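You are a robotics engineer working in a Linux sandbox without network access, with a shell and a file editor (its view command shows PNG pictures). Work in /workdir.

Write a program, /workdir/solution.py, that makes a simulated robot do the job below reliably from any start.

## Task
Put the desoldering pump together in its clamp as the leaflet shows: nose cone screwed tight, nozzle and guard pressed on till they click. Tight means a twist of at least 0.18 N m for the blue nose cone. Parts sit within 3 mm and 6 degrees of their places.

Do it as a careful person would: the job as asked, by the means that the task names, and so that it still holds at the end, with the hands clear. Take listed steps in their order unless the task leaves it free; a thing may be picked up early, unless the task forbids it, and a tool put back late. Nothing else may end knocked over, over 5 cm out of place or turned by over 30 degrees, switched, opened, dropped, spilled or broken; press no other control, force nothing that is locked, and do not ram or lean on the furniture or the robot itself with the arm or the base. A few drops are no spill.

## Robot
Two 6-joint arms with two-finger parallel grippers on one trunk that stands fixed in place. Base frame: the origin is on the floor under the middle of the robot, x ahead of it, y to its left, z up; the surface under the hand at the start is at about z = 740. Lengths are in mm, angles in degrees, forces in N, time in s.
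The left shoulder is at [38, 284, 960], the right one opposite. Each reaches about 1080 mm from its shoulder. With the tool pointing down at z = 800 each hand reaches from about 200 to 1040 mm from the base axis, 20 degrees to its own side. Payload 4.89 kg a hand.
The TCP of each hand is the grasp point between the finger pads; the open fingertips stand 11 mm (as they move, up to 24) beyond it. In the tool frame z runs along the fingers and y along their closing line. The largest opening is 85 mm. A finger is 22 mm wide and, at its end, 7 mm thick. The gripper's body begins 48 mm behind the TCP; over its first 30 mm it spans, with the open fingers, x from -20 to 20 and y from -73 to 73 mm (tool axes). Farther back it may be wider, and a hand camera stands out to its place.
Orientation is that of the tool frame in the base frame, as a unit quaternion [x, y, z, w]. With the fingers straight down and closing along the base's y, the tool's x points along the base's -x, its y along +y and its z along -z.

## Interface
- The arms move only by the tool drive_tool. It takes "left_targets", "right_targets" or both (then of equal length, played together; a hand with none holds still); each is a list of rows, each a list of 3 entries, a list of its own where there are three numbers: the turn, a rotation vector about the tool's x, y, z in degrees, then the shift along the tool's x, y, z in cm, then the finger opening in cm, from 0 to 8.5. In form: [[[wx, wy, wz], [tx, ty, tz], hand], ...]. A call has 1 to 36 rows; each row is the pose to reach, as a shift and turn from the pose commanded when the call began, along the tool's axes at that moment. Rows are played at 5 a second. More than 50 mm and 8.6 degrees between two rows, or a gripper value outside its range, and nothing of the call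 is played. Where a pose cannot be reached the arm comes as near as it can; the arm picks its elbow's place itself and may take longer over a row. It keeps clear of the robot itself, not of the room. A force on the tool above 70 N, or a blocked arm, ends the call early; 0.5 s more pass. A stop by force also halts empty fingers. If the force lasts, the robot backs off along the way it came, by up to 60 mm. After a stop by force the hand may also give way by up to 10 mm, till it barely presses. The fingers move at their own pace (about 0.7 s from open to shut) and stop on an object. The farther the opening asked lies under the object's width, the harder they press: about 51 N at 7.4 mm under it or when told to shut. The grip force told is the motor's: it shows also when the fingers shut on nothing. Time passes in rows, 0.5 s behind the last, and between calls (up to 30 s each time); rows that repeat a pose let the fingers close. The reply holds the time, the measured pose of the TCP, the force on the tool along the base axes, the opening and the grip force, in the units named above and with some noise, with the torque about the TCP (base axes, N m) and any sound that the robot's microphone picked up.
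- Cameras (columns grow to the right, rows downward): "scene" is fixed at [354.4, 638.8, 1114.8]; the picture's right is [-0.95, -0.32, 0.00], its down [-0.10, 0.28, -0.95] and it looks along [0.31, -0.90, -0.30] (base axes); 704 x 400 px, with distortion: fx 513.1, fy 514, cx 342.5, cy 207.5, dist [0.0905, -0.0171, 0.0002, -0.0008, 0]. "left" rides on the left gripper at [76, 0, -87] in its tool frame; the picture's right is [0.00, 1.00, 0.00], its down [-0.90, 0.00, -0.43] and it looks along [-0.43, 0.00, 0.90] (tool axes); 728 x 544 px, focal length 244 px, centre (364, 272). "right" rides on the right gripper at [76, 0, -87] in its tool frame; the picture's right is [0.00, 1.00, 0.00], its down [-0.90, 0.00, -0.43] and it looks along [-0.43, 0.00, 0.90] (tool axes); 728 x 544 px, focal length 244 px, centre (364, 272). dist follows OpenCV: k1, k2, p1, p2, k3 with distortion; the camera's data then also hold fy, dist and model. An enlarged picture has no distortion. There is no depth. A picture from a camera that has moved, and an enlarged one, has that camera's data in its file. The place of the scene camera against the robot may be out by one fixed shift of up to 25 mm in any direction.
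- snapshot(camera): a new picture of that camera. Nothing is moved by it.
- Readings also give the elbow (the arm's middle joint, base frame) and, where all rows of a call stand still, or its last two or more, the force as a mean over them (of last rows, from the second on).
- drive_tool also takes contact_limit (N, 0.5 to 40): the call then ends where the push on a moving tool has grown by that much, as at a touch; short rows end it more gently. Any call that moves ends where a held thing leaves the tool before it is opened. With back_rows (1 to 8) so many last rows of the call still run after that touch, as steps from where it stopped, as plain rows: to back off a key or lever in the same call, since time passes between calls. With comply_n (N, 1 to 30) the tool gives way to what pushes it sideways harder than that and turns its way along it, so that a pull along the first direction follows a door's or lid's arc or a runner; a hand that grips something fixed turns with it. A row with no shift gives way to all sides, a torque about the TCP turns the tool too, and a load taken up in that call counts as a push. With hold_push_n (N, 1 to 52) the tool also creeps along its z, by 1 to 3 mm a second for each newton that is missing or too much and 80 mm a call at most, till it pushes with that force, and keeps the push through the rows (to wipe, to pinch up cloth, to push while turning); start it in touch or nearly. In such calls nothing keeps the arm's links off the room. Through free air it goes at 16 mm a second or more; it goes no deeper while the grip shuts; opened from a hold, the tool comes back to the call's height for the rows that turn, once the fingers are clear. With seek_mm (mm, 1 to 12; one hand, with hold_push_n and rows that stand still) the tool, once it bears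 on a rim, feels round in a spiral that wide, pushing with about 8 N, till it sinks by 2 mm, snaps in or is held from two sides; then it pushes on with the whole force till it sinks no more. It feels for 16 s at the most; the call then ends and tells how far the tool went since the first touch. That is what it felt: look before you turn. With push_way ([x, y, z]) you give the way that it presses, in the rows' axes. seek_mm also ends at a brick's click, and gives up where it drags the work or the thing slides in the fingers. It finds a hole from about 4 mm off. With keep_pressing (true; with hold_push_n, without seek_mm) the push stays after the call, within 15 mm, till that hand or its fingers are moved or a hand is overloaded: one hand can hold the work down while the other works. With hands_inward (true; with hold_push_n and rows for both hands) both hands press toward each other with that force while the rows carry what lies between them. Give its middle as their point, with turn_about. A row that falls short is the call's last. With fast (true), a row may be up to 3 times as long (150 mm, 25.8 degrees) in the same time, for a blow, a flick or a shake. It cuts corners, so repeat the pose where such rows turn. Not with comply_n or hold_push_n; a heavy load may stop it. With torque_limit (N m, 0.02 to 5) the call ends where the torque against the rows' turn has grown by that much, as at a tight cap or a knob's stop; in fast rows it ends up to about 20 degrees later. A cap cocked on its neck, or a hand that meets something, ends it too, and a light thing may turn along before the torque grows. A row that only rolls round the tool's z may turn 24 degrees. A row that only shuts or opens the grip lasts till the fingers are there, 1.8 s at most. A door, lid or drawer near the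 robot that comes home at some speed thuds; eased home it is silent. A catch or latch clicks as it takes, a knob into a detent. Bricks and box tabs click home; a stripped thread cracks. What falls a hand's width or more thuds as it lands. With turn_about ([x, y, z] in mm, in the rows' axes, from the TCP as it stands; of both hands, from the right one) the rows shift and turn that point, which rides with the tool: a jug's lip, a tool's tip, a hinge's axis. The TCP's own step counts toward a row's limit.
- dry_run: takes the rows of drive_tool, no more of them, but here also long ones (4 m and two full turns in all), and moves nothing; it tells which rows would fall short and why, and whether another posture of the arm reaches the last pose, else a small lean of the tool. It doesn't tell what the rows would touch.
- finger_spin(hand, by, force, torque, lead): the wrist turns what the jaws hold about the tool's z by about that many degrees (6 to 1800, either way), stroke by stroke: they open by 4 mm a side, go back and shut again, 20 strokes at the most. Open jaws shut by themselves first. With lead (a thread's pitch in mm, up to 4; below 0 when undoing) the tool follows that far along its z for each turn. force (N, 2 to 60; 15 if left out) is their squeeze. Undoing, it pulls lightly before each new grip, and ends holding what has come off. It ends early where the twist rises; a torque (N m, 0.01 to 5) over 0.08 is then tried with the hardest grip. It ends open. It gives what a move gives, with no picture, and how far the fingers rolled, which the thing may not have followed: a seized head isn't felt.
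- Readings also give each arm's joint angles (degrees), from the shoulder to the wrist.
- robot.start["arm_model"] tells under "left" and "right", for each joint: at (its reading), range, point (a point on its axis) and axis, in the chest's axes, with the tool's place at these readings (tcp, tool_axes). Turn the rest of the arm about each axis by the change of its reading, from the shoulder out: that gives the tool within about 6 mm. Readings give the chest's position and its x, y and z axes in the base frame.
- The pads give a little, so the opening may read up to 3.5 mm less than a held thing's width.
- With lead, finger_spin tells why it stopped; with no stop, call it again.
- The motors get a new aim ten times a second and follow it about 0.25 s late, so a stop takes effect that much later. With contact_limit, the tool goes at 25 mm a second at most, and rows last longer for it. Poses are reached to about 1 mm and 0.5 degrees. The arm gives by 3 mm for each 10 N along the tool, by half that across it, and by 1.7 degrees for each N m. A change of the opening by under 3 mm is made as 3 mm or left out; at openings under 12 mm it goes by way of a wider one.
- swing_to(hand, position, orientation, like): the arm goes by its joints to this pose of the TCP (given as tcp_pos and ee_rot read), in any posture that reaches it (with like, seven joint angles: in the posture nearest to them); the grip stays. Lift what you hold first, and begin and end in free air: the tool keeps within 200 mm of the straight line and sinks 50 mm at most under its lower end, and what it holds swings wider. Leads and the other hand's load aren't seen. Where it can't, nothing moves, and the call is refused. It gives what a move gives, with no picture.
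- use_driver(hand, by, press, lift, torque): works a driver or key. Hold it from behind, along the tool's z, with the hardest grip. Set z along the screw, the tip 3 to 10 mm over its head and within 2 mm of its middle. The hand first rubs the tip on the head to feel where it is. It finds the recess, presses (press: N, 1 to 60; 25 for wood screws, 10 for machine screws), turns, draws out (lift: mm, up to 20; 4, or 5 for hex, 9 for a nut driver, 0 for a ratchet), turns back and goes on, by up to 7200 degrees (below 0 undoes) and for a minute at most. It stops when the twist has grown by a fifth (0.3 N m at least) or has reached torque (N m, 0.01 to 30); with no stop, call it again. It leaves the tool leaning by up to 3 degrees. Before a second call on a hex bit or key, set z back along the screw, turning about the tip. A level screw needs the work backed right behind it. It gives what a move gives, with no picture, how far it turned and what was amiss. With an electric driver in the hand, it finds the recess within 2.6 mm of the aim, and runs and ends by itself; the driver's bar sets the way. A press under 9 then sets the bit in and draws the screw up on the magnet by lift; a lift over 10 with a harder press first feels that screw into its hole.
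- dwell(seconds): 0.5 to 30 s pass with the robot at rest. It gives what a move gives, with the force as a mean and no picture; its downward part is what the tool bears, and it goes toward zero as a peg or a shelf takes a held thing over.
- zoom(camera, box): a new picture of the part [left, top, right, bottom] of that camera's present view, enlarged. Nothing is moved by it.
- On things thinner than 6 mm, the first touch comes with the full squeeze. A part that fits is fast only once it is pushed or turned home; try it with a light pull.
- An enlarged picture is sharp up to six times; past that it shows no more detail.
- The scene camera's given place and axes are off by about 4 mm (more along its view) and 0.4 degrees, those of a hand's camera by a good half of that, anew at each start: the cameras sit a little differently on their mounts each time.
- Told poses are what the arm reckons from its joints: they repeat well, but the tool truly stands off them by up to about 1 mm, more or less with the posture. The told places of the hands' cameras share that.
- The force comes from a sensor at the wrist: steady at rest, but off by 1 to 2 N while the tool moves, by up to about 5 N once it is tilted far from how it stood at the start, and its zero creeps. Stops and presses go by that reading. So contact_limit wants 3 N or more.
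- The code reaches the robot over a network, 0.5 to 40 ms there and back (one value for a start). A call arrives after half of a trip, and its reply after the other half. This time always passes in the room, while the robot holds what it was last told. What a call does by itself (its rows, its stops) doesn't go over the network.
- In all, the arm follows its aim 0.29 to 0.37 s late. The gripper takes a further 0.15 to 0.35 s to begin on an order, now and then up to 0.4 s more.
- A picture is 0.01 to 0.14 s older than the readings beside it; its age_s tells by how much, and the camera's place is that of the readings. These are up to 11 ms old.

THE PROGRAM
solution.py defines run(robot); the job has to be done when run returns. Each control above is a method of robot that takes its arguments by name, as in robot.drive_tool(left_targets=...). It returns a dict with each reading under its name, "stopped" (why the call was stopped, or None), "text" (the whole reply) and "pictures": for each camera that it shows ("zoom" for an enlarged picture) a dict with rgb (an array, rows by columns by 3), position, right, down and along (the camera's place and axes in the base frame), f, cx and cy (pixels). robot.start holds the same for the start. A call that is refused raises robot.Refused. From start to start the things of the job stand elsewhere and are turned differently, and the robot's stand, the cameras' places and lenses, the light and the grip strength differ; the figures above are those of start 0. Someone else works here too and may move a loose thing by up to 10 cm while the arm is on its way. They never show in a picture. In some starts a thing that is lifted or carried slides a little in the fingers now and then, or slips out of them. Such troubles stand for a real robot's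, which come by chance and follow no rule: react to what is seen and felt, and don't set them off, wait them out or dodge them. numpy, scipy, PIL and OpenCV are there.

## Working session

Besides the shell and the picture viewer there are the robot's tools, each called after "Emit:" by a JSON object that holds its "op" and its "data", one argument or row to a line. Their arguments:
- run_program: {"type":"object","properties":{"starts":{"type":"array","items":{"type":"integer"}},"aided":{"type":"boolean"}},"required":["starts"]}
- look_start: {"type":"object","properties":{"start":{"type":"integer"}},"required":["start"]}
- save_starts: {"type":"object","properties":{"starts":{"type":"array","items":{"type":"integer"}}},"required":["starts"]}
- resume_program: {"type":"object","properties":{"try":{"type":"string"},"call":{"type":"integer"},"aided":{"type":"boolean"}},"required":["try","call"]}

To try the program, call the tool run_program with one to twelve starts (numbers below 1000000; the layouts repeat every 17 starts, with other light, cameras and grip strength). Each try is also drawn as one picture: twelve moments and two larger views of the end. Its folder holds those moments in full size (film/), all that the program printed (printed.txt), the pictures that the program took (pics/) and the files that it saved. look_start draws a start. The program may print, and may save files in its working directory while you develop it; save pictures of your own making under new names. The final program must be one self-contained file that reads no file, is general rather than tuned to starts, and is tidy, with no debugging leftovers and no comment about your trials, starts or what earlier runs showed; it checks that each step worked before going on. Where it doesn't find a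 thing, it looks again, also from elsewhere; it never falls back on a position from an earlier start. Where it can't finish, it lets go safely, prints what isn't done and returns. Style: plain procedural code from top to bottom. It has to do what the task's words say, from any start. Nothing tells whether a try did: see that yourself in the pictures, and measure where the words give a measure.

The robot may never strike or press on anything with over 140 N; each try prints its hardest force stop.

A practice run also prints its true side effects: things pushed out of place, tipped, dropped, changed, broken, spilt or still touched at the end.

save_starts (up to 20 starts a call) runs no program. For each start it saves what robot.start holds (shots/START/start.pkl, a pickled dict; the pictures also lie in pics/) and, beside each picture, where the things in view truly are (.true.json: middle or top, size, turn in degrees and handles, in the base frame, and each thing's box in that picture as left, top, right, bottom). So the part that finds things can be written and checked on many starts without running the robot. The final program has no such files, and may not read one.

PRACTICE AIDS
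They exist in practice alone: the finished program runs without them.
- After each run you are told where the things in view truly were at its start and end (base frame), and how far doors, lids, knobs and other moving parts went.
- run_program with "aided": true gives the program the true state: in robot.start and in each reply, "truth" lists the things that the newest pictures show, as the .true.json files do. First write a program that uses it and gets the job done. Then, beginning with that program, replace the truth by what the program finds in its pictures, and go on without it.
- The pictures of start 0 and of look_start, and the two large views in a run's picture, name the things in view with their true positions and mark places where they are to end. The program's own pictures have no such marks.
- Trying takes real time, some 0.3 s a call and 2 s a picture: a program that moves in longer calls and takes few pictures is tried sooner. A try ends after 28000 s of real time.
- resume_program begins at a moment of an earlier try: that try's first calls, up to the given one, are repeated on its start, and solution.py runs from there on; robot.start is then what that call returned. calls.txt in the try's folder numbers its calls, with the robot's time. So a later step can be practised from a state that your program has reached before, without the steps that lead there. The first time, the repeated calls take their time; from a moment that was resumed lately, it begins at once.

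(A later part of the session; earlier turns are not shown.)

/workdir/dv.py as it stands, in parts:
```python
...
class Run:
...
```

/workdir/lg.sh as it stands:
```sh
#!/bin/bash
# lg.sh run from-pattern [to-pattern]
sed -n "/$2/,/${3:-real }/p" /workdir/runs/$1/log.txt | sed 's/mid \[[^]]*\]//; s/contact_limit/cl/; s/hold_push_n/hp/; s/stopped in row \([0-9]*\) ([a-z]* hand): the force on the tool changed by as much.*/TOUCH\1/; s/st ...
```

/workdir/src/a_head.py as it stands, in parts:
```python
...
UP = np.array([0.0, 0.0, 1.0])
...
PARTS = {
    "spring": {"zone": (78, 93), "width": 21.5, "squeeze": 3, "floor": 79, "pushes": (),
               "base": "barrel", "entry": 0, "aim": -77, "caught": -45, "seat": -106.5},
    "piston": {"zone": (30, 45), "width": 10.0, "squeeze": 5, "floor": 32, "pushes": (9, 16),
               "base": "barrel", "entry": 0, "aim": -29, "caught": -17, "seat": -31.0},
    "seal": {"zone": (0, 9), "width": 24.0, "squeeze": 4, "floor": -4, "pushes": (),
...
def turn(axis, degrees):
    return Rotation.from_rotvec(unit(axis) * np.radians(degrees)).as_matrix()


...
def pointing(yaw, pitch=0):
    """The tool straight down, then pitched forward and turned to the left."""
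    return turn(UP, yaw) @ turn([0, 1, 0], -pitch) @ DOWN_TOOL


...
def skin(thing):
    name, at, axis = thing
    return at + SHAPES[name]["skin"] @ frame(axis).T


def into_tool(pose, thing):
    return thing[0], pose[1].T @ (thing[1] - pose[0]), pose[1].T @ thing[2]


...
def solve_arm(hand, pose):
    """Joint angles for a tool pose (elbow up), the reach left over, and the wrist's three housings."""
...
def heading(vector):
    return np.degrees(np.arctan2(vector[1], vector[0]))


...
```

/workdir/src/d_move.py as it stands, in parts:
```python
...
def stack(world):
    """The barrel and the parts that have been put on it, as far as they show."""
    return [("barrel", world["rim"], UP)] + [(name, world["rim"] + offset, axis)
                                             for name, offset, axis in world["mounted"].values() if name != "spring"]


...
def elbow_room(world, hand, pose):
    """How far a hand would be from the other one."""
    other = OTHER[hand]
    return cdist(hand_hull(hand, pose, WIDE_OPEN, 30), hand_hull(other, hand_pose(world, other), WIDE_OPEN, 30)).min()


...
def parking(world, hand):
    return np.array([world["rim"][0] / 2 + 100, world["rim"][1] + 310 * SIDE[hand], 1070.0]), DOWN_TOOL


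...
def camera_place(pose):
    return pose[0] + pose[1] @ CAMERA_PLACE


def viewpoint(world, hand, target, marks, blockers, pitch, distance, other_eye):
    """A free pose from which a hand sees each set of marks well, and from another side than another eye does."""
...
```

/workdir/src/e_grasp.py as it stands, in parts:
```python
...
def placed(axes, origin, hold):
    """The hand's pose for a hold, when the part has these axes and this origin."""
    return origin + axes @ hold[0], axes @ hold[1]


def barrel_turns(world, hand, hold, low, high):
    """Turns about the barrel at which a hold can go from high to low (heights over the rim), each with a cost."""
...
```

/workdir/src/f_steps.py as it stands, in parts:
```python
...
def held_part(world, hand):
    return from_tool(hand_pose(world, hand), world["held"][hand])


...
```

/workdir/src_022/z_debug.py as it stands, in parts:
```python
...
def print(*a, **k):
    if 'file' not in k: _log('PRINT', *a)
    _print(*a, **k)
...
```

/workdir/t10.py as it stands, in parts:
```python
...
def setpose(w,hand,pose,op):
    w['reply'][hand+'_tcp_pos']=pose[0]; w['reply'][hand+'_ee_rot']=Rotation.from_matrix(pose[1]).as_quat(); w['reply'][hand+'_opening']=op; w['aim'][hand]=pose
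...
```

Emit:
{"op": "run_program", "data": {
  "starts": [77,78,79,80,82,83,84,71,81,76,68,72]
}}

```text
start 77: the program ran to its end; ended at 778 s after 358 calls; force stops 0; side effects: none; picture: runs/023_start77/film.png
truly, at the start (base frame, mm): clamped pump barrel middle [626.0, 98.0, 813.0], turned -147.0 degrees; long steel spring middle [649.0, 333.0, 796.0], turned -84.0 degrees; orange piston middle [694.0, 187.0, 752.0], turned -160.0 degrees; black piston seal middle [587.0, 326.0, 762.0], turned -84.0 degrees; red fibre gasket middle [595.0, 256.0, 760.0], turned -84.0 degrees; blue nose cone middle [679.0, -108.0, 772.0], turned 110.0 degrees; white nozzle middle [667.0, -57.0, 756.0], turned 13.0 degrees; yellow nozzle guard middle [672.0, -19.0, 759.0], turned -164.0 degrees; piston rest middle [623.0, 295.0, 755.0], turned -84.0 degrees; nozzle rest middle [679.0, -62.0, 751.0], turned -83.0 degrees; blue work t-shirt middle [722.0, 535.0, 783.0], its own corners (two of the hem, then the upper outer ends) [[847.0, 482.0, 742.0], [728.0, 538.0, 741.0], [737.0, 669.0, 741.0], [744.0, 425.0, 741.0]], the middle of its top edge [602.0, 554.0, 743.0], 14% lying open; desoldering pump leaflet middle [891.0, 130.0, 873.0], turned -83.0 degrees
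truly, at the end (base frame, mm): clamped pump barrel middle [626.0, 98.0, 813.0], turned -147.0 degrees; long steel spring middle [626.0, 99.0, 826.0], turned -131.0 degrees; orange piston middle [626.0, 98.0, 878.0], turned -154.0 degrees; black piston seal middle [626.0, 98.0, 889.0], turned -126.0 degrees; red fibre gasket middle [626.0, 98.0, 877.0], turned -110.0 degrees; blue nose cone middle [626.0, 98.0, 901.0], turned 138.0 degrees; white nozzle middle [626.0, 98.0, 930.0], turned -115.0 degrees; yellow nozzle guard middle [626.0, 98.0, 937.0], turned -111.0 degrees; piston rest middle [623.0, 295.0, 755.0], turned -84.0 degrees; blue work t-shirt middle [722.0, 535.0, 783.0], its own corners (two of the hem, then the upper outer ends) [[847.0, 482.0, 742.0], [728.0, 538.0, 741.0], [737.0, 669.0, 741.0], [744.0, 425.0, 741.0]], the middle of its top edge [602.0, 554.0, 743.0], 14% lying open; nozzle rest middle [679.0, -62.0, 751.0], turned -83.0 degrees
The pump is together.

start 78: the program ran to its end; ended at 758 s after 351 calls; force stops 0; side effects: none; picture: runs/023_start78/film.png
truly, at the start (base frame, mm): clamped pump barrel middle [730.0, -19.0, 813.0], turned 78.0 degrees; long steel spring middle [767.0, 182.0, 796.0], turned -93.0 degrees; orange piston middle [763.0, 112.0, 775.0], turned -93.0 degrees; black piston seal middle [705.0, 185.0, 762.0], turned -93.0 degrees; red fibre gasket middle [701.0, 115.0, 760.0], turned -93.0 degrees; blue nose cone middle [738.0, -235.0, 772.0], turned -114.0 degrees; white nozzle middle [716.0, -176.0, 756.0], turned 22.0 degrees; yellow nozzle guard middle [671.0, -201.0, 759.0], turned 36.0 degrees; blue work t-shirt middle [865.0, 369.0, 783.0], its own corners (two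 of the hem, then the upper outer ends) [[979.0, 295.0, 742.0], [871.0, 371.0, 741.0], [903.0, 498.0, 741.0], [868.0, 257.0, 741.0]], the middle of its top edge [750.0, 408.0, 743.0], 14% lying open; nozzle rest middle [713.0, -224.0, 751.0], turned -114.0 degrees; piston rest middle [735.0, 148.0, 755.0], turned -93.0 degrees; desoldering pump leaflet middle [982.0, -88.0, 873.0], turned -90.0 degrees
truly, at the end (base frame, mm): clamped pump barrel middle [730.0, -19.0, 813.0], turned 78.0 degrees; long steel spring middle [731.0, -19.0, 826.0], turned -123.0 degrees; orange piston middle [731.0, -19.0, 878.0], turned -111.0 degrees; black piston seal middle [730.0, -19.0, 890.0], turned -119.0 degrees; red fibre gasket middle [731.0, -20.0, 877.0], turned -112.0 degrees; blue nose cone middle [730.0, -19.0, 901.0], turned -97.0 degrees; white nozzle middle [730.0, -20.0, 930.0], turned -139.0 degrees; yellow nozzle guard middle [730.0, -20.0, 937.0], turned -160.0 degrees; nozzle rest middle [713.0, -224.0, 751.0], turned -114.0 degrees; piston rest middle [735.0, 148.0, 755.0], turned -93.0 degrees
The pump is together.

start 79: the program ran to its end; ended at 718 s after 334 calls; force stops 0; side effects: none; picture: runs/023_start79/film.png
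truly, at the start (base frame, mm): clamped pump barrel middle [817.0, -31.0, 813.0], turned -17.0 degrees; long steel spring middle [826.0, 207.0, 796.0], turned -85.0 degrees; orange piston middle [832.0, 137.0, 775.0], turned -85.0 degrees; black piston seal middle [764.0, 202.0, 762.0], turned -85.0 degrees; red fibre gasket middle [770.0, 132.0, 760.0], turned -85.0 degrees; blue nose cone middle [887.0, -142.0, 772.0], turned -93.0 degrees; white nozzle middle [850.0, -174.0, 756.0], turned 122.0 degrees; yellow nozzle guard middle [810.0, -234.0, 759.0], turned 1.0 degrees; piston rest middle [799.0, 170.0, 755.0], turned -85.0 degrees; nozzle rest middle [852.0, -200.0, 751.0], turned -80.0 degrees; blue work t-shirt middle [876.0, 401.0, 783.0], its own corners (two of the hem, then the upper outer ends) [[1004.0, 355.0, 742.0], [882.0, 404.0, 741.0], [884.0, 535.0, 741.0], [905.0, 292.0, 741.0]], the middle of its top edge [755.0, 413.0, 743.0], 14% lying open
truly, at the end (base frame, mm): clamped pump barrel middle [817.0, -30.0, 813.0], turned -17.0 degrees; long steel spring middle [818.0, -30.0, 826.0], turned -106.0 degrees; orange piston middle [817.0, -30.0, 878.0], turned -112.0 degrees; black piston seal middle [817.0, -30.0, 889.0], turned -111.0 degrees; red fibre gasket middle [818.0, -30.0, 877.0], turned -97.0 degrees; blue nose cone middle [817.0, -30.0, 901.0], turned -77.0 degrees; white nozzle middle [817.0, -30.0, 930.0], turned -168.0 degrees; yellow nozzle guard middle [817.0, -30.0, 937.0], turned 169.0 degrees
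The pump is together.

start 80: the program ran to its end; ended at 706 s after 331 calls; force stops 0; side effects: none; picture: runs/023_start80/film.png
truly, at the start (base frame, mm): clamped pump barrel middle [641.0, -72.0, 813.0], turned -155.0 degrees; long steel spring middle [743.0, 152.0, 796.0], turned -101.0 degrees; orange piston middle [730.0, 83.0, 775.0], turned -101.0 degrees; black piston seal middle [682.0, 164.0, 762.0], turned -101.0 degrees; red fibre gasket middle [669.0, 95.0, 760.0], turned -101.0 degrees; blue nose cone middle [656.0, -238.0, 772.0], turned 10.0 degrees; white nozzle middle [612.0, -235.0, 756.0], turned 49.0 degrees; yellow nozzle guard middle [661.0, -287.0, 759.0], turned 124.0 degrees; nozzle rest middle [629.0, -247.0, 751.0], turned -94.0 degrees; piston rest middle [707.0, 123.0, 755.0], turned -101.0 degrees; desoldering pump leaflet middle [910.0, -107.0, 873.0], turned -113.0 degrees
truly, at the end (base frame, mm): clamped pump barrel middle [641.0, -72.0, 813.0], turned -155.0 degrees; long steel spring middle [641.0, -73.0, 826.0], turned -144.0 degrees; orange piston middle [641.0, -72.0, 878.0], turned -124.0 degrees; black piston seal middle [641.0, -72.0, 889.0], turned -139.0 degrees; red fibre gasket middle [641.0, -72.0, 877.0], turned -124.0 degrees; blue nose cone middle [641.0, -72.0, 901.0], turned 57.0 degrees; white nozzle middle [641.0, -72.0, 930.0], turned 172.0 degrees; yellow nozzle guard middle [641.0, -72.0, 937.0], turned 177.0 degrees; nozzle rest middle [629.0, -246.0, 751.0], turned -94.0 degrees; piston rest middle [707.0, 123.0, 755.0], turned -101.0 degrees
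The pump is together.

start 82: the program ran to its end; ended at 799 s after 365 calls; force stops 0; side effects: none; picture: runs/023_start82/film.png
truly, at the start (base frame, mm): clamped pump barrel middle [801.0, -18.0, 813.0], turned -155.0 degrees; long steel spring middle [809.0, 188.0, 796.0], turned -79.0 degrees; orange piston middle [857.0, 35.0, 752.0], turned 24.0 degrees; black piston seal middle [748.0, 176.0, 762.0], turned -79.0 degrees; red fibre gasket middle [762.0, 108.0, 760.0], turned -79.0 degrees; blue nose cone middle [877.0, -222.0, 772.0], turned -110.0 degrees; white nozzle middle [836.0, -130.0, 756.0], turned 15.0 degrees; yellow nozzle guard middle [826.0, -192.0, 759.0], turned -127.0 degrees; blue work t-shirt middle [857.0, 396.0, 783.0], its own corners (two of the hem, then the upper outer ends) [[988.0, 360.0, 742.0], [863.0, 399.0, 741.0], [855.0, 531.0, 741.0], [894.0, 290.0, 741.0]], the middle of its top edge [736.0, 399.0, 743.0], 14% lying open; piston rest middle [786.0, 148.0, 755.0], turned -79.0 degrees; nozzle rest middle [860.0, -189.0, 751.0], turned -88.0 degrees
truly, at the end (base frame, mm): clamped pump barrel middle [801.0, -18.0, 813.0], turned -155.0 degrees; orange piston middle [801.0, -18.0, 878.0], turned -120.0 degrees; black piston seal middle [801.0, -18.0, 890.0], turned -105.0 degrees; red fibre gasket middle [801.0, -18.0, 877.0], turned -90.0 degrees; blue nose cone middle [801.0, -18.0, 901.0], turned -94.0 degrees; white nozzle middle [801.0, -18.0, 930.0], turned -135.0 degrees; yellow nozzle guard middle [801.0, -18.0, 937.0], turned -139.0 degrees
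piston: the piston is not where it was
The pump is together.

start 83: the program ran to its end; ended at 694 s after 328 calls; force stops 0; side effects: none; picture: runs/023_start83/film.png
truly, at the start (base frame, mm): clamped pump barrel middle [764.0, -19.0, 813.0], turned 25.0 degrees; long steel spring middle [745.0, 230.0, 796.0], turned -81.0 degrees; orange piston middle [756.0, 161.0, 775.0], turned -81.0 degrees; black piston seal middle [684.0, 220.0, 762.0], turned -81.0 degrees; red fibre gasket middle [695.0, 151.0, 760.0], turned -81.0 degrees; blue nose cone middle [827.0, -225.0, 772.0], turned -59.0 degrees; white nozzle middle [757.0, -160.0, 769.0], turned -73.0 degrees; yellow nozzle guard middle [778.0, -227.0, 763.0], turned -73.0 degrees; nozzle rest middle [798.0, -184.0, 751.0], turned -73.0 degrees; blue work t-shirt middle [824.0, 421.0, 783.0], its own corners (two of the hem, then the upper outer ends) [[950.0, 371.0, 742.0], [830.0, 424.0, 741.0], [836.0, 555.0, 741.0], [849.0, 312.0, 741.0]], the middle of its top edge [704.0, 437.0, 743.0], 14% lying open; piston rest middle [721.0, 191.0, 755.0], turned -81.0 degrees
truly, at the end (base frame, mm): clamped pump barrel middle [764.0, -19.0, 813.0], turned 25.0 degrees; long steel spring middle [764.0, -19.0, 826.0], turned -97.0 degrees; orange piston middle [764.0, -19.0, 878.0], turned -107.0 degrees; black piston seal middle [764.0, -19.0, 889.0], turned -105.0 degrees; red fibre gasket middle [765.0, -19.0, 877.0], turned -92.0 degrees; blue nose cone middle [764.0, -19.0, 901.0], turned -43.0 degrees; white nozzle middle [764.0, -19.0, 930.0], turned -54.0 degrees; yellow nozzle guard middle [764.0, -19.0, 937.0], turned -54.0 degrees; piston rest middle [721.0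, 191.0, 755.0], turned -81.0 degrees
The pump is together.

start 84: the program ran to its end; ended at 724 s after 335 calls; force stops 0; side effects: none; picture: runs/023_start84/film.png
truly, at the start (base frame, mm): clamped pump barrel middle [694.0, -140.0, 813.0], turned 2.0 degrees; long steel spring middle [833.0, 88.0, 796.0], turned -101.0 degrees; orange piston middle [820.0, 19.0, 775.0], turned -101.0 degrees; black piston seal middle [773.0, 100.0, 762.0], turned -101.0 degrees; red fibre gasket middle [759.0, 32.0, 760.0], turned -101.0 degrees; blue nose cone middle [725.0, -250.0, 772.0], turned -137.0 degrees; white nozzle middle [672.0, -338.0, 756.0], turned 16.0 degrees; yellow nozzle guard middle [669.0, -294.0, 759.0], turned -23.0 degrees; nozzle rest middle [706.0, -298.0, 751.0], turned -101.0 degrees; piston rest middle [797.0, 60.0, 755.0], turned -101.0 degrees
truly, at the end (base frame, mm): clamped pump barrel middle [695.0, -140.0, 813.0], turned 2.0 degrees; long steel spring middle [694.0, -139.0, 826.0], turned -120.0 degrees; orange piston middle [694.0, -139.0, 878.0], turned -125.0 degrees; black piston seal middle [694.0, -139.0, 889.0], turned -125.0 degrees; red fibre gasket middle [694.0, -139.0, 877.0], turned -155.0 degrees; blue nose cone middle [695.0, -140.0, 901.0], turned -97.0 degrees; white nozzle middle [695.0, -140.0, 930.0], turned -172.0 degrees; yellow nozzle guard middle [695.0, -140.0, 937.0], turned -146.0 degrees; nozzle rest middle [707.0, -298.0, 751.0], turned -101.0 degrees
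The pump is together.

start 71: the program ran to its end; ended at 701 s after 337 calls; force stops 0; side effects: none; picture: runs/023_start71/film.png
truly, at the start (base frame, mm): clamped pump barrel middle [662.0, -14.0, 813.0], turned 127.0 degrees; long steel spring middle [700.0, 226.0, 796.0], turned -85.0 degrees; orange piston middle [706.0, 156.0, 775.0], turned -85.0 degrees; black piston seal middle [638.0, 221.0, 762.0], turned -85.0 degrees; red fibre gasket middle [644.0, 151.0, 760.0], turned -85.0 degrees; blue nose cone middle [724.0, -206.0, 772.0], turned -88.0 degrees; white nozzle middle [663.0, -174.0, 769.0], turned -88.0 degrees; yellow nozzle guard middle [731.0, -162.0, 759.0], turned -84.0 degrees; piston rest middle [673.0, 188.0, 755.0], turned -85.0 degrees; blue work t-shirt middle [790.0, 405.0, 783.0], its own corners (two of the hem, then the upper outer ends) [[911.0, 342.0, 742.0], [797.0, 407.0, 741.0], [815.0, 537.0, 741.0], [805.0, 293.0, 741.0]], the middle of its top edge [672.0, 432.0, 743.0], 14% lying open; nozzle rest middle [696.0, -207.0, 751.0], turned -88.0 degrees
truly, at the end (base frame, mm): clamped pump barrel middle [582.0, -28.0, 813.0], turned 125.0 degrees; long steel spring middle [582.0, -29.0, 826.0], turned -117.0 degrees; orange piston middle [582.0, -29.0, 878.0], turned -108.0 degrees; black piston seal middle [582.0, -29.0, 889.0], turned -124.0 degrees; red fibre gasket middle [582.0, -28.0, 877.0], turned -119.0 degrees; blue nose cone middle [582.0, -28.0, 901.0], turned -95.0 degrees; white nozzle middle [582.0, -28.0, 930.0], turned -63.0 degrees; yellow nozzle guard middle [582.0, -28.0, 937.0], turned 167.0 degrees; piston rest middle [673.0, 188.0, 755.0], turned -85.0 degrees
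left: the barrel is not where it was
The pump is together.

start 81: the program ran to its end; ended at 787 s after 355 calls; force stops 0; side effects: none; picture: runs/023_start81/film.png
truly, at the start (base frame, mm): clamped pump barrel middle [846.0, -21.0, 813.0], turned 42.0 degrees; long steel spring middle [917.0, 200.0, 796.0], turned -95.0 degrees; orange piston middle [922.0, 162.0, 773.0], turned -11.0 degrees; black piston seal middle [855.0, 205.0, 762.0], turned -95.0 degrees; red fibre gasket middle [849.0, 135.0, 760.0], turned -95.0 degrees; blue nose cone middle [914.0, -179.0, 772.0], turned -165.0 degrees; white nozzle middle [835.0, -164.0, 756.0], turned -58.0 degrees; yellow nozzle guard middle [827.0, -221.0, 759.0], turned -8.0 degrees; nozzle rest middle [873.0, -217.0, 751.0], turned -91.0 degrees
truly, at the end (base frame, mm): clamped pump barrel middle [846.0, -21.0, 813.0], turned 42.0 degrees; long steel spring middle [847.0, -22.0, 826.0], turned -121.0 degrees; orange piston middle [846.0, -22.0, 878.0], turned -38.0 degrees; black piston seal middle [846.0, -22.0, 890.0], turned -124.0 degrees; red fibre gasket middle [846.0, -21.0, 877.0], turned -122.0 degrees; blue nose cone middle [846.0, -21.0, 901.0], turned -155.0 degrees; white nozzle middle [846.0, -22.0, 930.0], turned -142.0 degrees; yellow nozzle guard middle [846.0, -22.0, 937.0], turned -169.0 degrees
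The pump is together.

start 76: the program ran to its end; ended at 760 s after 346 calls; force stops 0; side effects: none; picture: runs/023_start76/film.png
truly, at the start (base frame, mm): clamped pump barrel middle [676.0, -88.0, 813.0], turned -95.0 degrees; long steel spring middle [746.0, 153.0, 796.0], turned -86.0 degrees; orange piston middle [722.0, 147.0, 762.0], turned 28.0 degrees; black piston seal middle [684.0, 148.0, 762.0], turned -86.0 degrees; red fibre gasket middle [689.0, 78.0, 760.0], turned -86.0 degrees; blue nose cone middle [718.0, -283.0, 772.0], turned -32.0 degrees; white nozzle middle [694.0, -240.0, 769.0], turned -133.0 degrees; yellow nozzle guard middle [646.0, -290.0, 763.0], turned -133.0 degrees; piston rest middle [719.0, 115.0, 755.0], turned -86.0 degrees; nozzle rest middle [693.0, -287.0, 751.0], turned -133.0 degrees
truly, at the end (base frame, mm): clamped pump barrel middle [676.0, -89.0, 813.0], turned -95.0 degrees; long steel spring middle [675.0, -88.0, 826.0], turned -118.0 degrees; orange piston middle [676.0, -89.0, 878.0], turned 149.0 degrees; black piston seal middle [676.0, -88.0, 889.0], turned -109.0 degrees; red fibre gasket middle [676.0, -89.0, 877.0], turned -110.0 degrees; blue nose cone middle [676.0, -89.0, 901.0], turned 0.0 degrees; white nozzle middle [676.0, -89.0, 930.0], turned -115.0 degrees; yellow nozzle guard middle [676.0, -89.0, 937.0], turned -106.0 degrees; nozzle rest middle [693.0, -287.0, 751.0], turned -133.0 degrees; piston rest middle [719.0, 115.0, 755.0], turned -86.0 degrees
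guard: the guard is not where it was
The pump is together.

start 68: the program ran to its end; ended at 851 s after 370 calls; force stops 0; side effects: none; picture: runs/023_start68/film.png
truly, at the start (base frame, mm): clamped pump barrel middle [634.0, -42.0, 813.0], turned 70.0 degrees; long steel spring middle [664.0, 172.0, 796.0], turned -101.0 degrees; orange piston middle [651.0, 103.0, 775.0], turned -101.0 degrees; black piston seal middle [603.0, 184.0, 762.0], turned -101.0 degrees; red fibre gasket middle [590.0, 115.0, 760.0], turned -101.0 degrees; blue nose cone middle [664.0, -181.0, 772.0], turned -33.0 degrees; white nozzle middle [644.0, -279.0, 756.0], turned -169.0 degrees; yellow nozzle guard middle [615.0, -232.0, 759.0], turned 86.0 degrees; blue work t-shirt middle [752.0, 356.0, 783.0], its own corners (two of the hem, then the upper outer ends) [[870.0, 288.0, 742.0], [759.0, 358.0, 741.0], [783.0, 487.0, 741.0], [761.0, 244.0, 741.0]], the middle of its top edge [635.0, 389.0, 743.0], 14% lying open; piston rest middle [628.0, 143.0, 755.0], turned -101.0 degrees; nozzle rest middle [624.0, -233.0, 751.0], turned -80.0 degrees
truly, at the end (base frame, mm): clamped pump barrel middle [634.0, -42.0, 813.0], turned 70.0 degrees; long steel spring middle [635.0, -42.0, 826.0], turned -137.0 degrees; orange piston middle [634.0, -42.0, 878.0], turned -113.0 degrees; black piston seal middle [635.0, -42.0, 890.0], turned -137.0 degrees; red fibre gasket middle [634.0, -42.0, 877.0], turned -107.0 degrees; blue nose cone middle [634.0, -42.0, 901.0], turned -11.0 degrees; white nozzle middle [634.0, -42.0, 930.0], turned -131.0 degrees; yellow nozzle guard middle [536.0, -5.0, 749.0], turned -20.0 degrees; nozzle rest middle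 [624.0, -233.0, 751.0], turned -80.0 degrees; piston rest middle [628.0, 143.0, 755.0], turned -101.0 degrees
guard: the left hand has no place to look from
guard: the left hand has no place to look from
guard: the left hand has no place to look from
guard: the left hand has no place to look from
guard: the left hand has no place to look from
guard: the left hand has no place to look from
guard: the left hand has no place to look from
guard: the left hand has no place to look from
Not fitted: guard

start 72: the program ran to its end; ended at 856 s after 386 calls; force stops 0; side effects: none; picture: runs/023_start72/film.png
truly, at the start (base frame, mm): clamped pump barrel middle [633.0, -99.0, 813.0], turned -97.0 degrees; long steel spring middle [745.0, 129.0, 796.0], turned -94.0 degrees; orange piston middle [740.0, 59.0, 775.0], turned -94.0 degrees; black piston seal middle [683.0, 133.0, 762.0], turned -94.0 degrees; red fibre gasket middle [678.0, 64.0, 760.0], turned -94.0 degrees; blue nose cone middle [672.0, -312.0, 772.0], turned 81.0 degrees; white nozzle middle [638.0, -247.0, 769.0], turned -104.0 degrees; yellow nozzle guard middle [621.0, -315.0, 763.0], turned -104.0 degrees; nozzle rest middle [660.0, -288.0, 751.0], turned -104.0 degrees; piston rest middle [713.0, 96.0, 755.0], turned -94.0 degrees; blue work t-shirt middle [875.0, 288.0, 783.0], its own corners (two of the hem, then the upper outer ends) [[979.0, 201.0, 742.0], [882.0, 289.0, 741.0], [929.0, 412.0, 741.0], [864.0, 177.0, 741.0]], the middle of its top edge [766.0, 342.0, 743.0], 14% lying open
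truly, at the end (base frame, mm): clamped pump barrel middle [633.0, -99.0, 813.0], turned -97.0 degrees; long steel spring middle [633.0, -99.0, 826.0], turned -107.0 degrees; orange piston middle [633.0, -99.0, 878.0], turned -118.0 degrees; black piston seal middle [634.0, -99.0, 890.0], turned -118.0 degrees; red fibre gasket middle [634.0, -99.0, 877.0], turned -53.0 degrees; blue nose cone middle [633.0, -99.0, 901.0], turned 106.0 degrees; white nozzle middle [740.0, -113.0, 746.0], turned -66.0 degrees; yellow nozzle guard middle [622.0, -311.0, 763.0], turned -105.0 degrees; nozzle rest middle [663.0, -284.0, 751.0], turned -106.0 degrees
nose cone: the right hand was stopped on its way: stopped in row 4 (right hand): the held thing left the tool; the commanded pose is now the measured one
nozzle: the right hand was stopped on its way: stopped in row 5 (right hand): the held thing left the tool; the commanded pose is now the measured one
nozzle: the left hand fell short of its goal
nozzle: the left hand fell short of its goal
nozzle: the left hand fell short of its goal
nozzle: the left hand fell short of its goal
nozzle: the left hand fell short of its goal
nozzle: the left hand fell short of its goal
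nozzle: the left hand fell short of its goal
Not fitted: nozzle, guard
```

```bash
cd /workdir; echo == 68; W=190 ./lg.sh 023_start68 "STEP fit_part guard" | head -14; echo == 72; W=190 ./lg.sh 023_start72 "STEP fit_part nose" "screw" | head -30;  W=190 ./lg.sh 023_start72 "STEP fit_part nozzle" | head -34
```

```text
== 68
 641.3 STEP fit_part guard after call 301
 646.6 survey rim [633.4 -41.3 887. ] boards [(0, array([630. , 140.5]), 259), (1, array([ 624. , -231.5]), -80)] known ['guard']
 646.6 pick_up guard
 646.6 plan_grasp grasp(right cost 3.5 fit True at [ 606.9 -231.1 779.1] lean 15 pitch -75 hold [20.1 0. 21. ] open 32)
 653.7 fit [86] <guard [ 628.2 -232.5 759.1] tilt 90.3 hd 176> sup 0.91 moved [ 0.2 0. -0. ]
 653.7 fit [86] <small socket [ 586. -203.4 750. ] tilt 0.0 hd -102> sup 0.68 moved [-0.3 -0.7 0. ]
 653.7 plan_grasp grasp(right cost 2.7 fit True at [ 607.2 -231.2 779.1] lean 15 pitch -75 hold [20.1 0. 21. ] open 32)
 658.9 drive r 13 [606.5, -231.8, 779.4] off [-0.7 -0.6 0.3] F [-0.2, 0.2, -0.2] Tz 0.01 op 31.9 0.1 {'cl': 6} 
 660.5 drive r 3 [607.6, -231.7, 779.2] off [ 0.6 -0.3 0. ] F [-0.3, 0.0, 0.1] Tz 0.03 op 17.7 29.4 {} 
 662.3 drive r 6 [607.1, -231.6, 785.7] off [-0.1 -0.1 -0.5] F [0.0, 0.2, -1.0] Tz -0.01 op 17.7 29.5 {'cl': 7} 
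 664.1 set_on right guard
 669.8 PRINT guard: the left hand has no place to look from
 683.3 survey rim [633.4 -41.3 887. ] boards [(1, array([ 624. , -231.5]), -80), (0, array([630. , 140.5]), 259)] known []
 683.3 set_on right guard
== 72
 359.0 STEP fit_part nose cone after call 183
 365.4 survey rim [633.5 -99.2 887. ] boards [(0, array([712.5, 94. ]), 266), (1, array([ 660.5, -288. ]), 256)] known ['nose cone', 'nozzle', 'guard']
 365.4 pick_up nose cone
 365.4 plan_grasp grasp(right cost 0.8 fit True at [ 672.2 -311.6 779.5] lean 0 pitch 0 hold [ 0. 0. 29.5] open 51)
 373.6 fit [70] <nose cone [ 672.1 -311.7 750. ] tilt 0.0 hd 165> sup 0.72 moved [-0.2 -0. 0. ]
 373.6 plan_grasp grasp(right cost 0.0 fit True at [ 672.1 -311.7 779.5] lean 0 pitch 0 hold [ 0. 0. 29.5] open 51)
 380.6 drive r 13 [672.5, -311.6, 779.6] off [0.4 0.1 0.1] F [0.6, -0.2, -0.3] Tz 0.0 op 51.3 0.0 {'cl': 6} 
 382.3 drive r 3 [672.5, -311.6, 779.6] off [0.3 0. 0.1] F [0.6, -0.7, 0.0] Tz -0.01 op 36.7 17.5 {} 
 384.1 drive r 6 [672.3, -311.6, 786.3] off [ 0. 0. -0.2] F [1.0, -0.5, -1.2] Tz -0.01 op 36.7 17.3 {'cl': 7} 
 386.0 set_on right nose cone
 387.4 drive r 10 [672.6, -281.5, 889.0] off [ 38.7 -182.5 -60.6] F [0.6, -0.7, -0.7] Tz 0.01 op 33.3 0.1 {} stopped in row 4 (right hand): the held thing left the tool; the commanded pose i
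 387.4 PRINT nose cone: the right hand was stopped on its way: stopped in row 4 (right hand): the held thing left the tool; the commanded pose is now the measured one
 389.1 drive r 3 [672.5, -281.4, 889.0] off [-0.1 0.1 0. ] F [0.6, -0.5, -0.7] Tz 0.02 op 43.2 0.0 {} 
 395.6 survey rim [633.5 -99.2 887. ] boards [(0, array([712.5, 94. ]), 266), (1, array([ 660.5, -288. ]), 256)] known ['nozzle', 'guard']
 395.6 inspect nose cone [20]
 407.9 fit [73, 74] <nose cone [ 672.2 -311.5 750.2] tilt 0.1 hd 92> sup 0.72 moved 
 407.9 pick_up nose cone
 407.9 plan_grasp grasp(right cost 0.8 fit True at [ 672.2 -311.5 779.5] lean 0 pitch 0 hold [ 0. 0. 29.5] open 51)
 415.4 fit [75] <nose cone [ 672. -311.5 750. ] tilt 0.0 hd 171> sup 0.73 moved [-0.2 -0. 0. ]
 415.4 plan_grasp grasp(right cost 0.0 fit True at [ 672. -311.5 779.5] lean 0 pitch 0 hold [ 0. 0. 29.5] open 51)
 422.1 drive r 13 [671.8, -311.4, 779.7] off [-0.2 0.1 0.2] F [0.5, -0.3, -0.2] Tz 0.02 op 51.3 0.1 {'cl': 6} 
 423.9 drive r 3 [671.8, -311.4, 779.7] off [-0.1 0.1 0.2] F [0.5, -0.2, -0.1] Tz 0.03 op 36.4 17.1 {} 
 425.8 drive r 6 [671.8, -311.5, 786.0] off [-0.1 -0.1 -0.6] F [0.7, -0.2, -1.0] Tz 0.01 op 36.4 17.1 {'cl': 7} 
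 427.7 set_on right nose cone
 434.8 watch [76, 77] rim [633.5 -99.2 887. ] moved [-0.1 0. 0. ] sup 0.81
 434.8 fit [76, 77] <nose cone [633.6 -99.4 918.4] tilt 0.2 hd -121> sup 0.73 moved [-0.2 -0.3 -1.9]
 434.8 fit [76, 77] <nose cone [633.5 -99.4 918.4] tilt 0.2 hd -100> sup 0.73 moved [-0.2 -0.3 -1.9]
 440.7 drive r 12 [633.8, -99.2, 925.9] off [ 0.3 -0.2 0.3] F [0.4, -0.4, -0.4] Tz 0.03 op 36.4 17.3 {'cl': 4} 
 442.4 drive r 6 [633.1, -98.9, 916.5] off [-0.4 0.1 2.9] F [0.7, -0.5, 0.2] Tz 0.03 op 36.4 16.8 {'cl': 4} TOUCH6
 444.1 drive r 3 [633.1, -98.9, 916.5] off [0. 0. 0.] F [0.8, -0.6, -0.8] Tz 0.03 op 49.6 0.1 {} 
 623.4 STEP fit_part nozzle after call 290
 630.1 survey rim [633.3 -99. 887. ] boards [(0, array([712.5, 94. ]), 266), (1, array([ 660.5, -288. ]), 256)] known ['nozzle', 'guard']
 630.1 pick_up nozzle
 630.1 plan_grasp grasp(right cost 2.2 fit True at [ 637.6 -246.5 788.5] lean 0 pitch 0 hold [ 0. 0. 34.5] open 26)
 637.4 fit [85] <nozzle [ 637.8 -246.4 754. ] tilt 0.0 hd -37> sup 0.64 moved [0.3 0.2 0. ]
 637.4 plan_grasp grasp(right cost 1.4 fit True at [ 637.8 -246.4 788.5] lean 0 pitch 0 hold [ 0. 0. 34.5] open 26)
 643.2 drive r 13 [637.8, -246.0, 788.7] off [-0. 0.4 0.2] F [0.1, -0.7, 0.3] Tz 0.01 op 26.5 0.1 {'cl': 6} 
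 645.1 drive r 3 [637.8, -246.0, 788.6] off [-0. 0.3 0.1] F [0.3, -0.8, -0.3] Tz 0.01 op 11.9 23.3 {} 
 647.0 drive r 6 [638.2, -245.8, 795.3] off [ 0.4 0.4 -0.2] F [0.4, -0.8, -0.3] Tz 0.02 op 11.9 23.2 {'cl': 7} 
 648.8 set_on right nozzle
 650.5 drive r 9 [640.5, -203.6, 936.6] off [ 7.2 -104.6 -39. ] F [0.3, -0.9, -0.9] Tz 0.03 op 4.8 0.0 {} stopped in row 5 (right hand): the held thing left the tool; the commanded pose is n
 650.5 PRINT nozzle: the right hand was stopped on its way: stopped in row 5 (right hand): the held thing left the tool; the commanded pose is now the measured one
 652.1 drive r 3 [640.6, -203.3, 936.5] off [ 0.1 0.3 -0.1] F [0.2, -1.2, -0.4] Tz 0.01 op 15.0 0.1 {} 
 659.1 survey rim [633.3 -99. 887. ] boards [(0, array([712.5, 94. ]), 266), (1, array([ 663. , -283.5]), 254)] known ['guard']
 659.1 inspect nozzle [20]
 671.8 fit [88, 89] <nozzle [ 554.1 -320.8 746.1] tilt 90.2 hd 178> sup 0.70 moved 
 671.8 pick_up nozzle
 671.8 plan_grasp grasp(right cost 3.4 fit True at [ 533.8 -319.9 766.6] lean 0 pitch -90 hold [20.4 0. 20.3] open 26)
 677.2 fit [90] <nozzle [ 553.9 -320.5 746.3] tilt 90.3 hd 177> sup 0.68 moved [-0.2 0.3 0. ]
 677.2 plan_grasp grasp(right cost 2.6 fit True at [ 533.5 -319.6 766.6] lean 0 pitch -90 hold [20.4 0. 20.3] open 26)
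 682.2 drive r 13 [533.6, -319.4, 766.9] off [0.1 0.2 0.3] F [0.7, -0.9, 0.5] Tz 0.02 op 26.5 0.0 {'cl': 6} 
 683.8 drive r 3 [533.6, -319.4, 766.9] off [0. 0.2 0.2] F [0.1, -0.7, 0.4] Tz 0.02 op 11.9 23.8 {} 
 685.7 drive r 6 [533.8, -319.5, 773.6] off [ 0.2 0. -0.1] F [0.4, -0.9, -0.5] Tz 0.02 op 11.9 23.1 {'cl': 7} 
 687.5 set_on right nozzle
 695.6 PRINT nozzle: the left hand fell short of its goal
 706.7 survey rim [633.3 -99. 887. ] boards [(0, array([712.5, 94. ]), 266), (1, array([ 663. , -283.5]), 254)] known ['guard']
 706.7 set_on right nozzle
 717.7 PRINT nozzle: the left hand fell short of its goal
 728.8 survey rim [633.3 -99. 887. ] boards [(0, array([712.5, 94. ]), 266), (1, array([ 663. , -283.5]), 254)] known ['guard']
 728.8 set_on right nozzle
 739.9 PRINT nozzle: the left hand fell short of its goal
 751.2 survey rim [633.3 -99. 887. ] boards [(0, array([712.5, 94. ]), 266), (1, array([ 663. , -283.5]), 254)] known ['guard']
 751.2 set_on right nozzle
 762.2 PRINT nozzle: the left hand fell short of its goal
```

```bash
cd /workdir && echo == 76; W=170 ./lg.sh 023_start76 "STEP fit_part guard" "set_on" | head -14; echo == 82; W=170 ./lg.sh 023_start82 "STEP fit_part piston" "set_on" | head -30; for s in 77 78 79 80 82 83 84 71 81 76 68; do echo -n "$s: "; grep "HEARD" runs/023_start$s/log.txt | sed "s/.*{//; s/hold_push_n//" | tr '\n' ' '; grep " = (\(left\|right\)" runs/023_start$s/log.txt | tr '\n' ' '; echo; done
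```

```text
== 76
 671.9 STEP fit_part guard after call 309
 678.0 survey rim [675.7 -88.2 887. ] boards [(0, array([715.5, 115.5]), -86), (1, array([ 695.5, -285. ]), 227)] known ['guard']
 678.0 pick_up guard
 678.0 plan_grasp grasp(right cost 0.8 fit True at [ 645.4 -289.8 782.8] lean 0 pitch 0 hold [ 0. 0. 32.8] open 32)
 687.5 fit [88] <guard [ 648.4 -291.7 750. ] tilt 0.0 hd 130> sup 0.04 moved [ 3. -1.9 0. ]
 687.5 PRINT guard: the guard is not where it was
 693.1 survey rim [675.7 -88.2 887. ] boards [(0, array([715.5, 115.5]), -86), (1, array([ 695.5, -285. ]), 227)] known []
 693.1 inspect guard [20]
 705.5 fit [91, 92] <guard [ 727.5 -265.4 749.8] tilt 1.2 hd -32> sup 0.61 moved 
 705.5 pick_up guard
 705.5 plan_grasp grasp(right cost 0.8 fit True at [ 727.7 -265.6 782.8] lean 0 pitch 0 hold [ 0. 0. 32.8] open 32)
 712.8 fit [93] <guard [ 727.4 -265.5 750. ] tilt 0.0 hd -145> sup 0.84 moved [-0.4 0.1 -0. ]
 712.8 fit [93] <small socket [ 693.5 -239. 750. ] tilt 0.0 hd -50> sup 0.74 moved [-2.7 -1.4 -0. ]
 712.8 plan_grasp grasp(right cost 0.0 fit True at [ 727.4 -265.5 782.8] lean 0 pitch 0 hold [ 0. 0. 32.8] open 32)
== 82
 192.0 STEP fit_part piston after call 97
 198.8 survey rim [801.2 -17.9 887. ] boards [(0, array([788., 148.]), -79), (1, array([ 858.5, -188. ]), -88)] known ['piston', 'seal', 'gasket', 'nose cone', 'nozzle', 
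 198.8 pick_up piston
 198.8 plan_grasp grasp(left cost 2.1 fit False at [860.6 36.7 766.6] lean 0 pitch 90 hold [-14.5 4.5 23. ] open 60)
 209.5 fit [44] <piston [847. 55.8 751.9] tilt 89.5 hd -67> sup 0.09 moved [-0. -0.1 -0.3]
 209.5 PRINT piston: the piston is not where it was
 218.1 survey rim [801.2 -17.9 887. ] boards [(0, array([788., 148.]), -79), (1, array([ 858.5, -188. ]), -88)] known ['seal', 'gasket', 'nose cone', 'nozzle', 'guard']
 218.1 inspect piston [20]
 230.3 fit [47, 48] <piston [887.4 -30.5 747. ] tilt 77.6 hd 19> sup 0.61 moved 
 230.3 pick_up piston
 230.3 plan_grasp grasp(right cost 2.6 fit False at [907.4 -29.3 772.1] lean 19 pitch 90 hold [-20.1 0. 24. ] open 38)
 236.8 fit [49] <piston [887. -31.2 748.1] tilt 78.0 hd 18> sup 0.73 moved [-0.4 -0.7 0.1]
 236.8 plan_grasp grasp(right cost 1.7 fit False at [907.1 -30. 772.1] lean 19 pitch 90 hold [-20.1 0. 24. ] open 38)
 239.1 drive r 3 [902.8, -41.0, 804.7] off [-0.4 -0.2 -0.4] F [-0.3, 0.2, 0.7] Tz 0.05 op 38.4 0.0 {} 
 242.3 drive r 13 [907.1, -30.5, 771.6] off [ 0. -0.5 -0.5] F [-0.5, -0.3, 0.8] Tz 0.06 op 38.4 0.0 {'cl': 6} 
 244.2 drive r 3 [907.2, -30.6, 771.7] off [ 0.1 -0.4 -0.2] F [-0.3, -0.1, 0.5] Tz 0.05 op 24.0 16.5 {} 
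 246.0 drive r 6 [907.3, -30.4, 778.9] off [ 0.2 -0.1 0. ] F [-0.3, -0.1, -0.5] Tz 0.05 op 24.0 16.5 {'cl': 7} 
 247.8 lay_down right
 254.0 drive r 7 [730.5, -132.5, 780.5] off [ 0.7 -0.1 0.6] F [0.6, 0.0, 0.6] Tz 0.0 op 24.0 16.4 {'cl': 5} 
 256.4 drive r 11 [729.9, -132.8, 772.1] off [ 0.1 -0.4 3.2] F [0.2, 0.4, 1.1] Tz 0.0 op 24.0 16.4 {'cl': 4} TOUCH9
 258.1 drive r 3 [729.9, -132.8, 772.1] off [0. 0. 0.] F [0.1, 0.2, 0.8] Tz 0.0 op 36.0 0.1 {} 
 266.2 survey rim [801.2 -17.9 887. ] boards [(0, array([788., 148.]), -79), (1, array([ 858.5, -188. ]), -88)] known ['seal', 'gasket', 'nose cone', 'nozzle', 'guard']
 266.2 inspect piston [20]
 279.9 fit [52, 53] <piston [ 710.2 -140. 751.3] tilt 90.2 hd 24> sup 0.60 moved 
 279.9 pick_up piston
 279.9 plan_grasp grasp(right cost 3.9 fit True at [ 754.6 -120.5 770.8] lean 10 pitch 80 hold [-18.8 0. 48.4] open 24)
 287.2 fit [54] <piston [ 710.2 -140.3 751.7] tilt 88.9 hd 23> sup 0.77 moved [ 0. -0.3 -0.6]
 287.2 plan_grasp grasp(right cost 3.0 fit True at [ 754.5 -121.5 771.5] lean 9 pitch 80 hold [-18.8 0. 48.4] open 24)
 288.8 drive r 3 [759.5, -119.3, 806.5] off [0.1 0.1 0.5] F [0.0, 0.3, 0.2] Tz 0.03 op 24.0 0.0 {} 
 292.1 drive r 13 [754.2, -121.2, 771.5] off [-0.3 0.3 0. ] F [-0.3, 0.1, 0.7] Tz 0.03 op 24.0 0.0 {'cl': 6} 
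77: '': 30}  HEARD snap '': 10}  HEARD snap  588.7  = (right, 0.34) 
78: '': 30}  HEARD snap '': 16}  HEARD snap  565.4  = (right, 0.26) 
79: '': 30}  HEARD snap '': 16}  HEARD snap  570.9  = (right, 0.30) 
80: '': 30}  HEARD snap '': 10}  HEARD snap  567.1  = (right, 0.28) 
82: '': 20}  HEARD snap '': 10}  HEARD snap  661.0  = (right, 0.30) 
83: '': 30}  HEARD snap '': 10}  HEARD snap  562.9  = (right, 0.32) 
84: '': 30}  HEARD snap '': 10}  HEARD snap  584.5  = (right, 0.28) 
71: '': 30}  HEARD snap '': 10}  HEARD snap  571.9  = (right, 0.29) 
81: '': 30}  HEARD snap '': 10}  HEARD snap  590.6  = (right, 0.28) 
76: '': 30}  HEARD snap '': 16}  HEARD snap  599.3  = (right, 0.24) 
68: '': 30}  HEARD snap  559.3  = (right, 0.28) 
```

```bash
cd /workdir && cat > t15.py <<'EOF'
from t10 import *
for s,name,pitch,place in ((68,'guard',-75,[20.1,0,21]),(72,'nozzle',-90,[20.4,0,20.3])):
    r=Run('023_start%d'%s); w=r.world; w['reply']={}
    hold=(np.array(place),pointing(0,pitch)); P=PARTS[name]
    t=barrel_turns(w,'right',hold,P['aim'],P['entry']+18); y=min(t,key=t.get); print({k:round(v) for k,v in t.items()},y)
    pose=placed(turn(UP,y),w['rim']+UP*(P['entry']+18),hold); print('tool z',pose[1][:,2],'x',pose[1][:,0],solve_arm('right',pose))
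    held=into_tool(pose,(name,w['rim']+UP*(P['entry']+18),UP))
    setpose(w,'right',pose,12); setpose(w,'left',parking(w,'left'),85); w['held']['right']=held
    print('park room',elbow_room(w,'left',parking(w,'left')))
    part=held_part(w,'right'); things=stack(w); points=np.vstack([skin(t) for t in things])
    marks=[points[points[:,2]>points[:,2].max()-20],skin(part)]
    try:
        g=viewpoint(w,'left',part[1],marks,(),38,290,camera_place(pose)); print(g[0], heading(g[1][:,2]), solve_arm('left',g))
    except Setback as e: print(e)
EOF
python3 t15.py
```

```text
{-132: 215, -126: 184, -120: 153, -114: 172, -108: 191, -72: 155, -66: 149, -60: 143, 96: 113, 102: 94, 108: 100, 114: 131, 150: 167, 156: 148, 162: 129, 168: 160, 174: 191} 102
tool z [ 0.2  -0.94 -0.26] x [ 0.05 -0.25  0.97] (array([ 40.83,  59.34,  36.91,  35.31, 147.8 , -25.18]), np.float64(41.94835286995067), array([[ 580.58,  206.97, 1046.63],
       [ 543.83,  175.21, 1134.05],
       [ 631.44,   73.83, 1134.05]]))
park room 41.86785187286438
the left hand has no place to look from
{-72: 201, 96: 117, 102: 123, 108: 129} 96
tool z [ 0.1  -0.99 -0.  ] x [ 0. -0.  1.] (array([ 37.16,  69.33,  27.81,   7.14, 148.84,  -0.  ]), np.float64(23.902271903774817), array([[ 605.92,  161.95,  961.3 ],
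       [ 605.92,  161.95, 1061.3 ],
       [ 686.87,   55.16, 1061.3 ]]))
park room 113.9217345013963
[ 586.47 -202.65 1082.37] 46.228422281061505 (array([ 48.11,  53.51,  23.4 ,  74.69, 117.08, 145.66]), np.float64(16.95368624779735), array([[ 510.02, -282.44, 1297.66],
       [ 443.31, -208.06, 1301.55],
       [ 543.06, -118.58, 1301.55]]))
```

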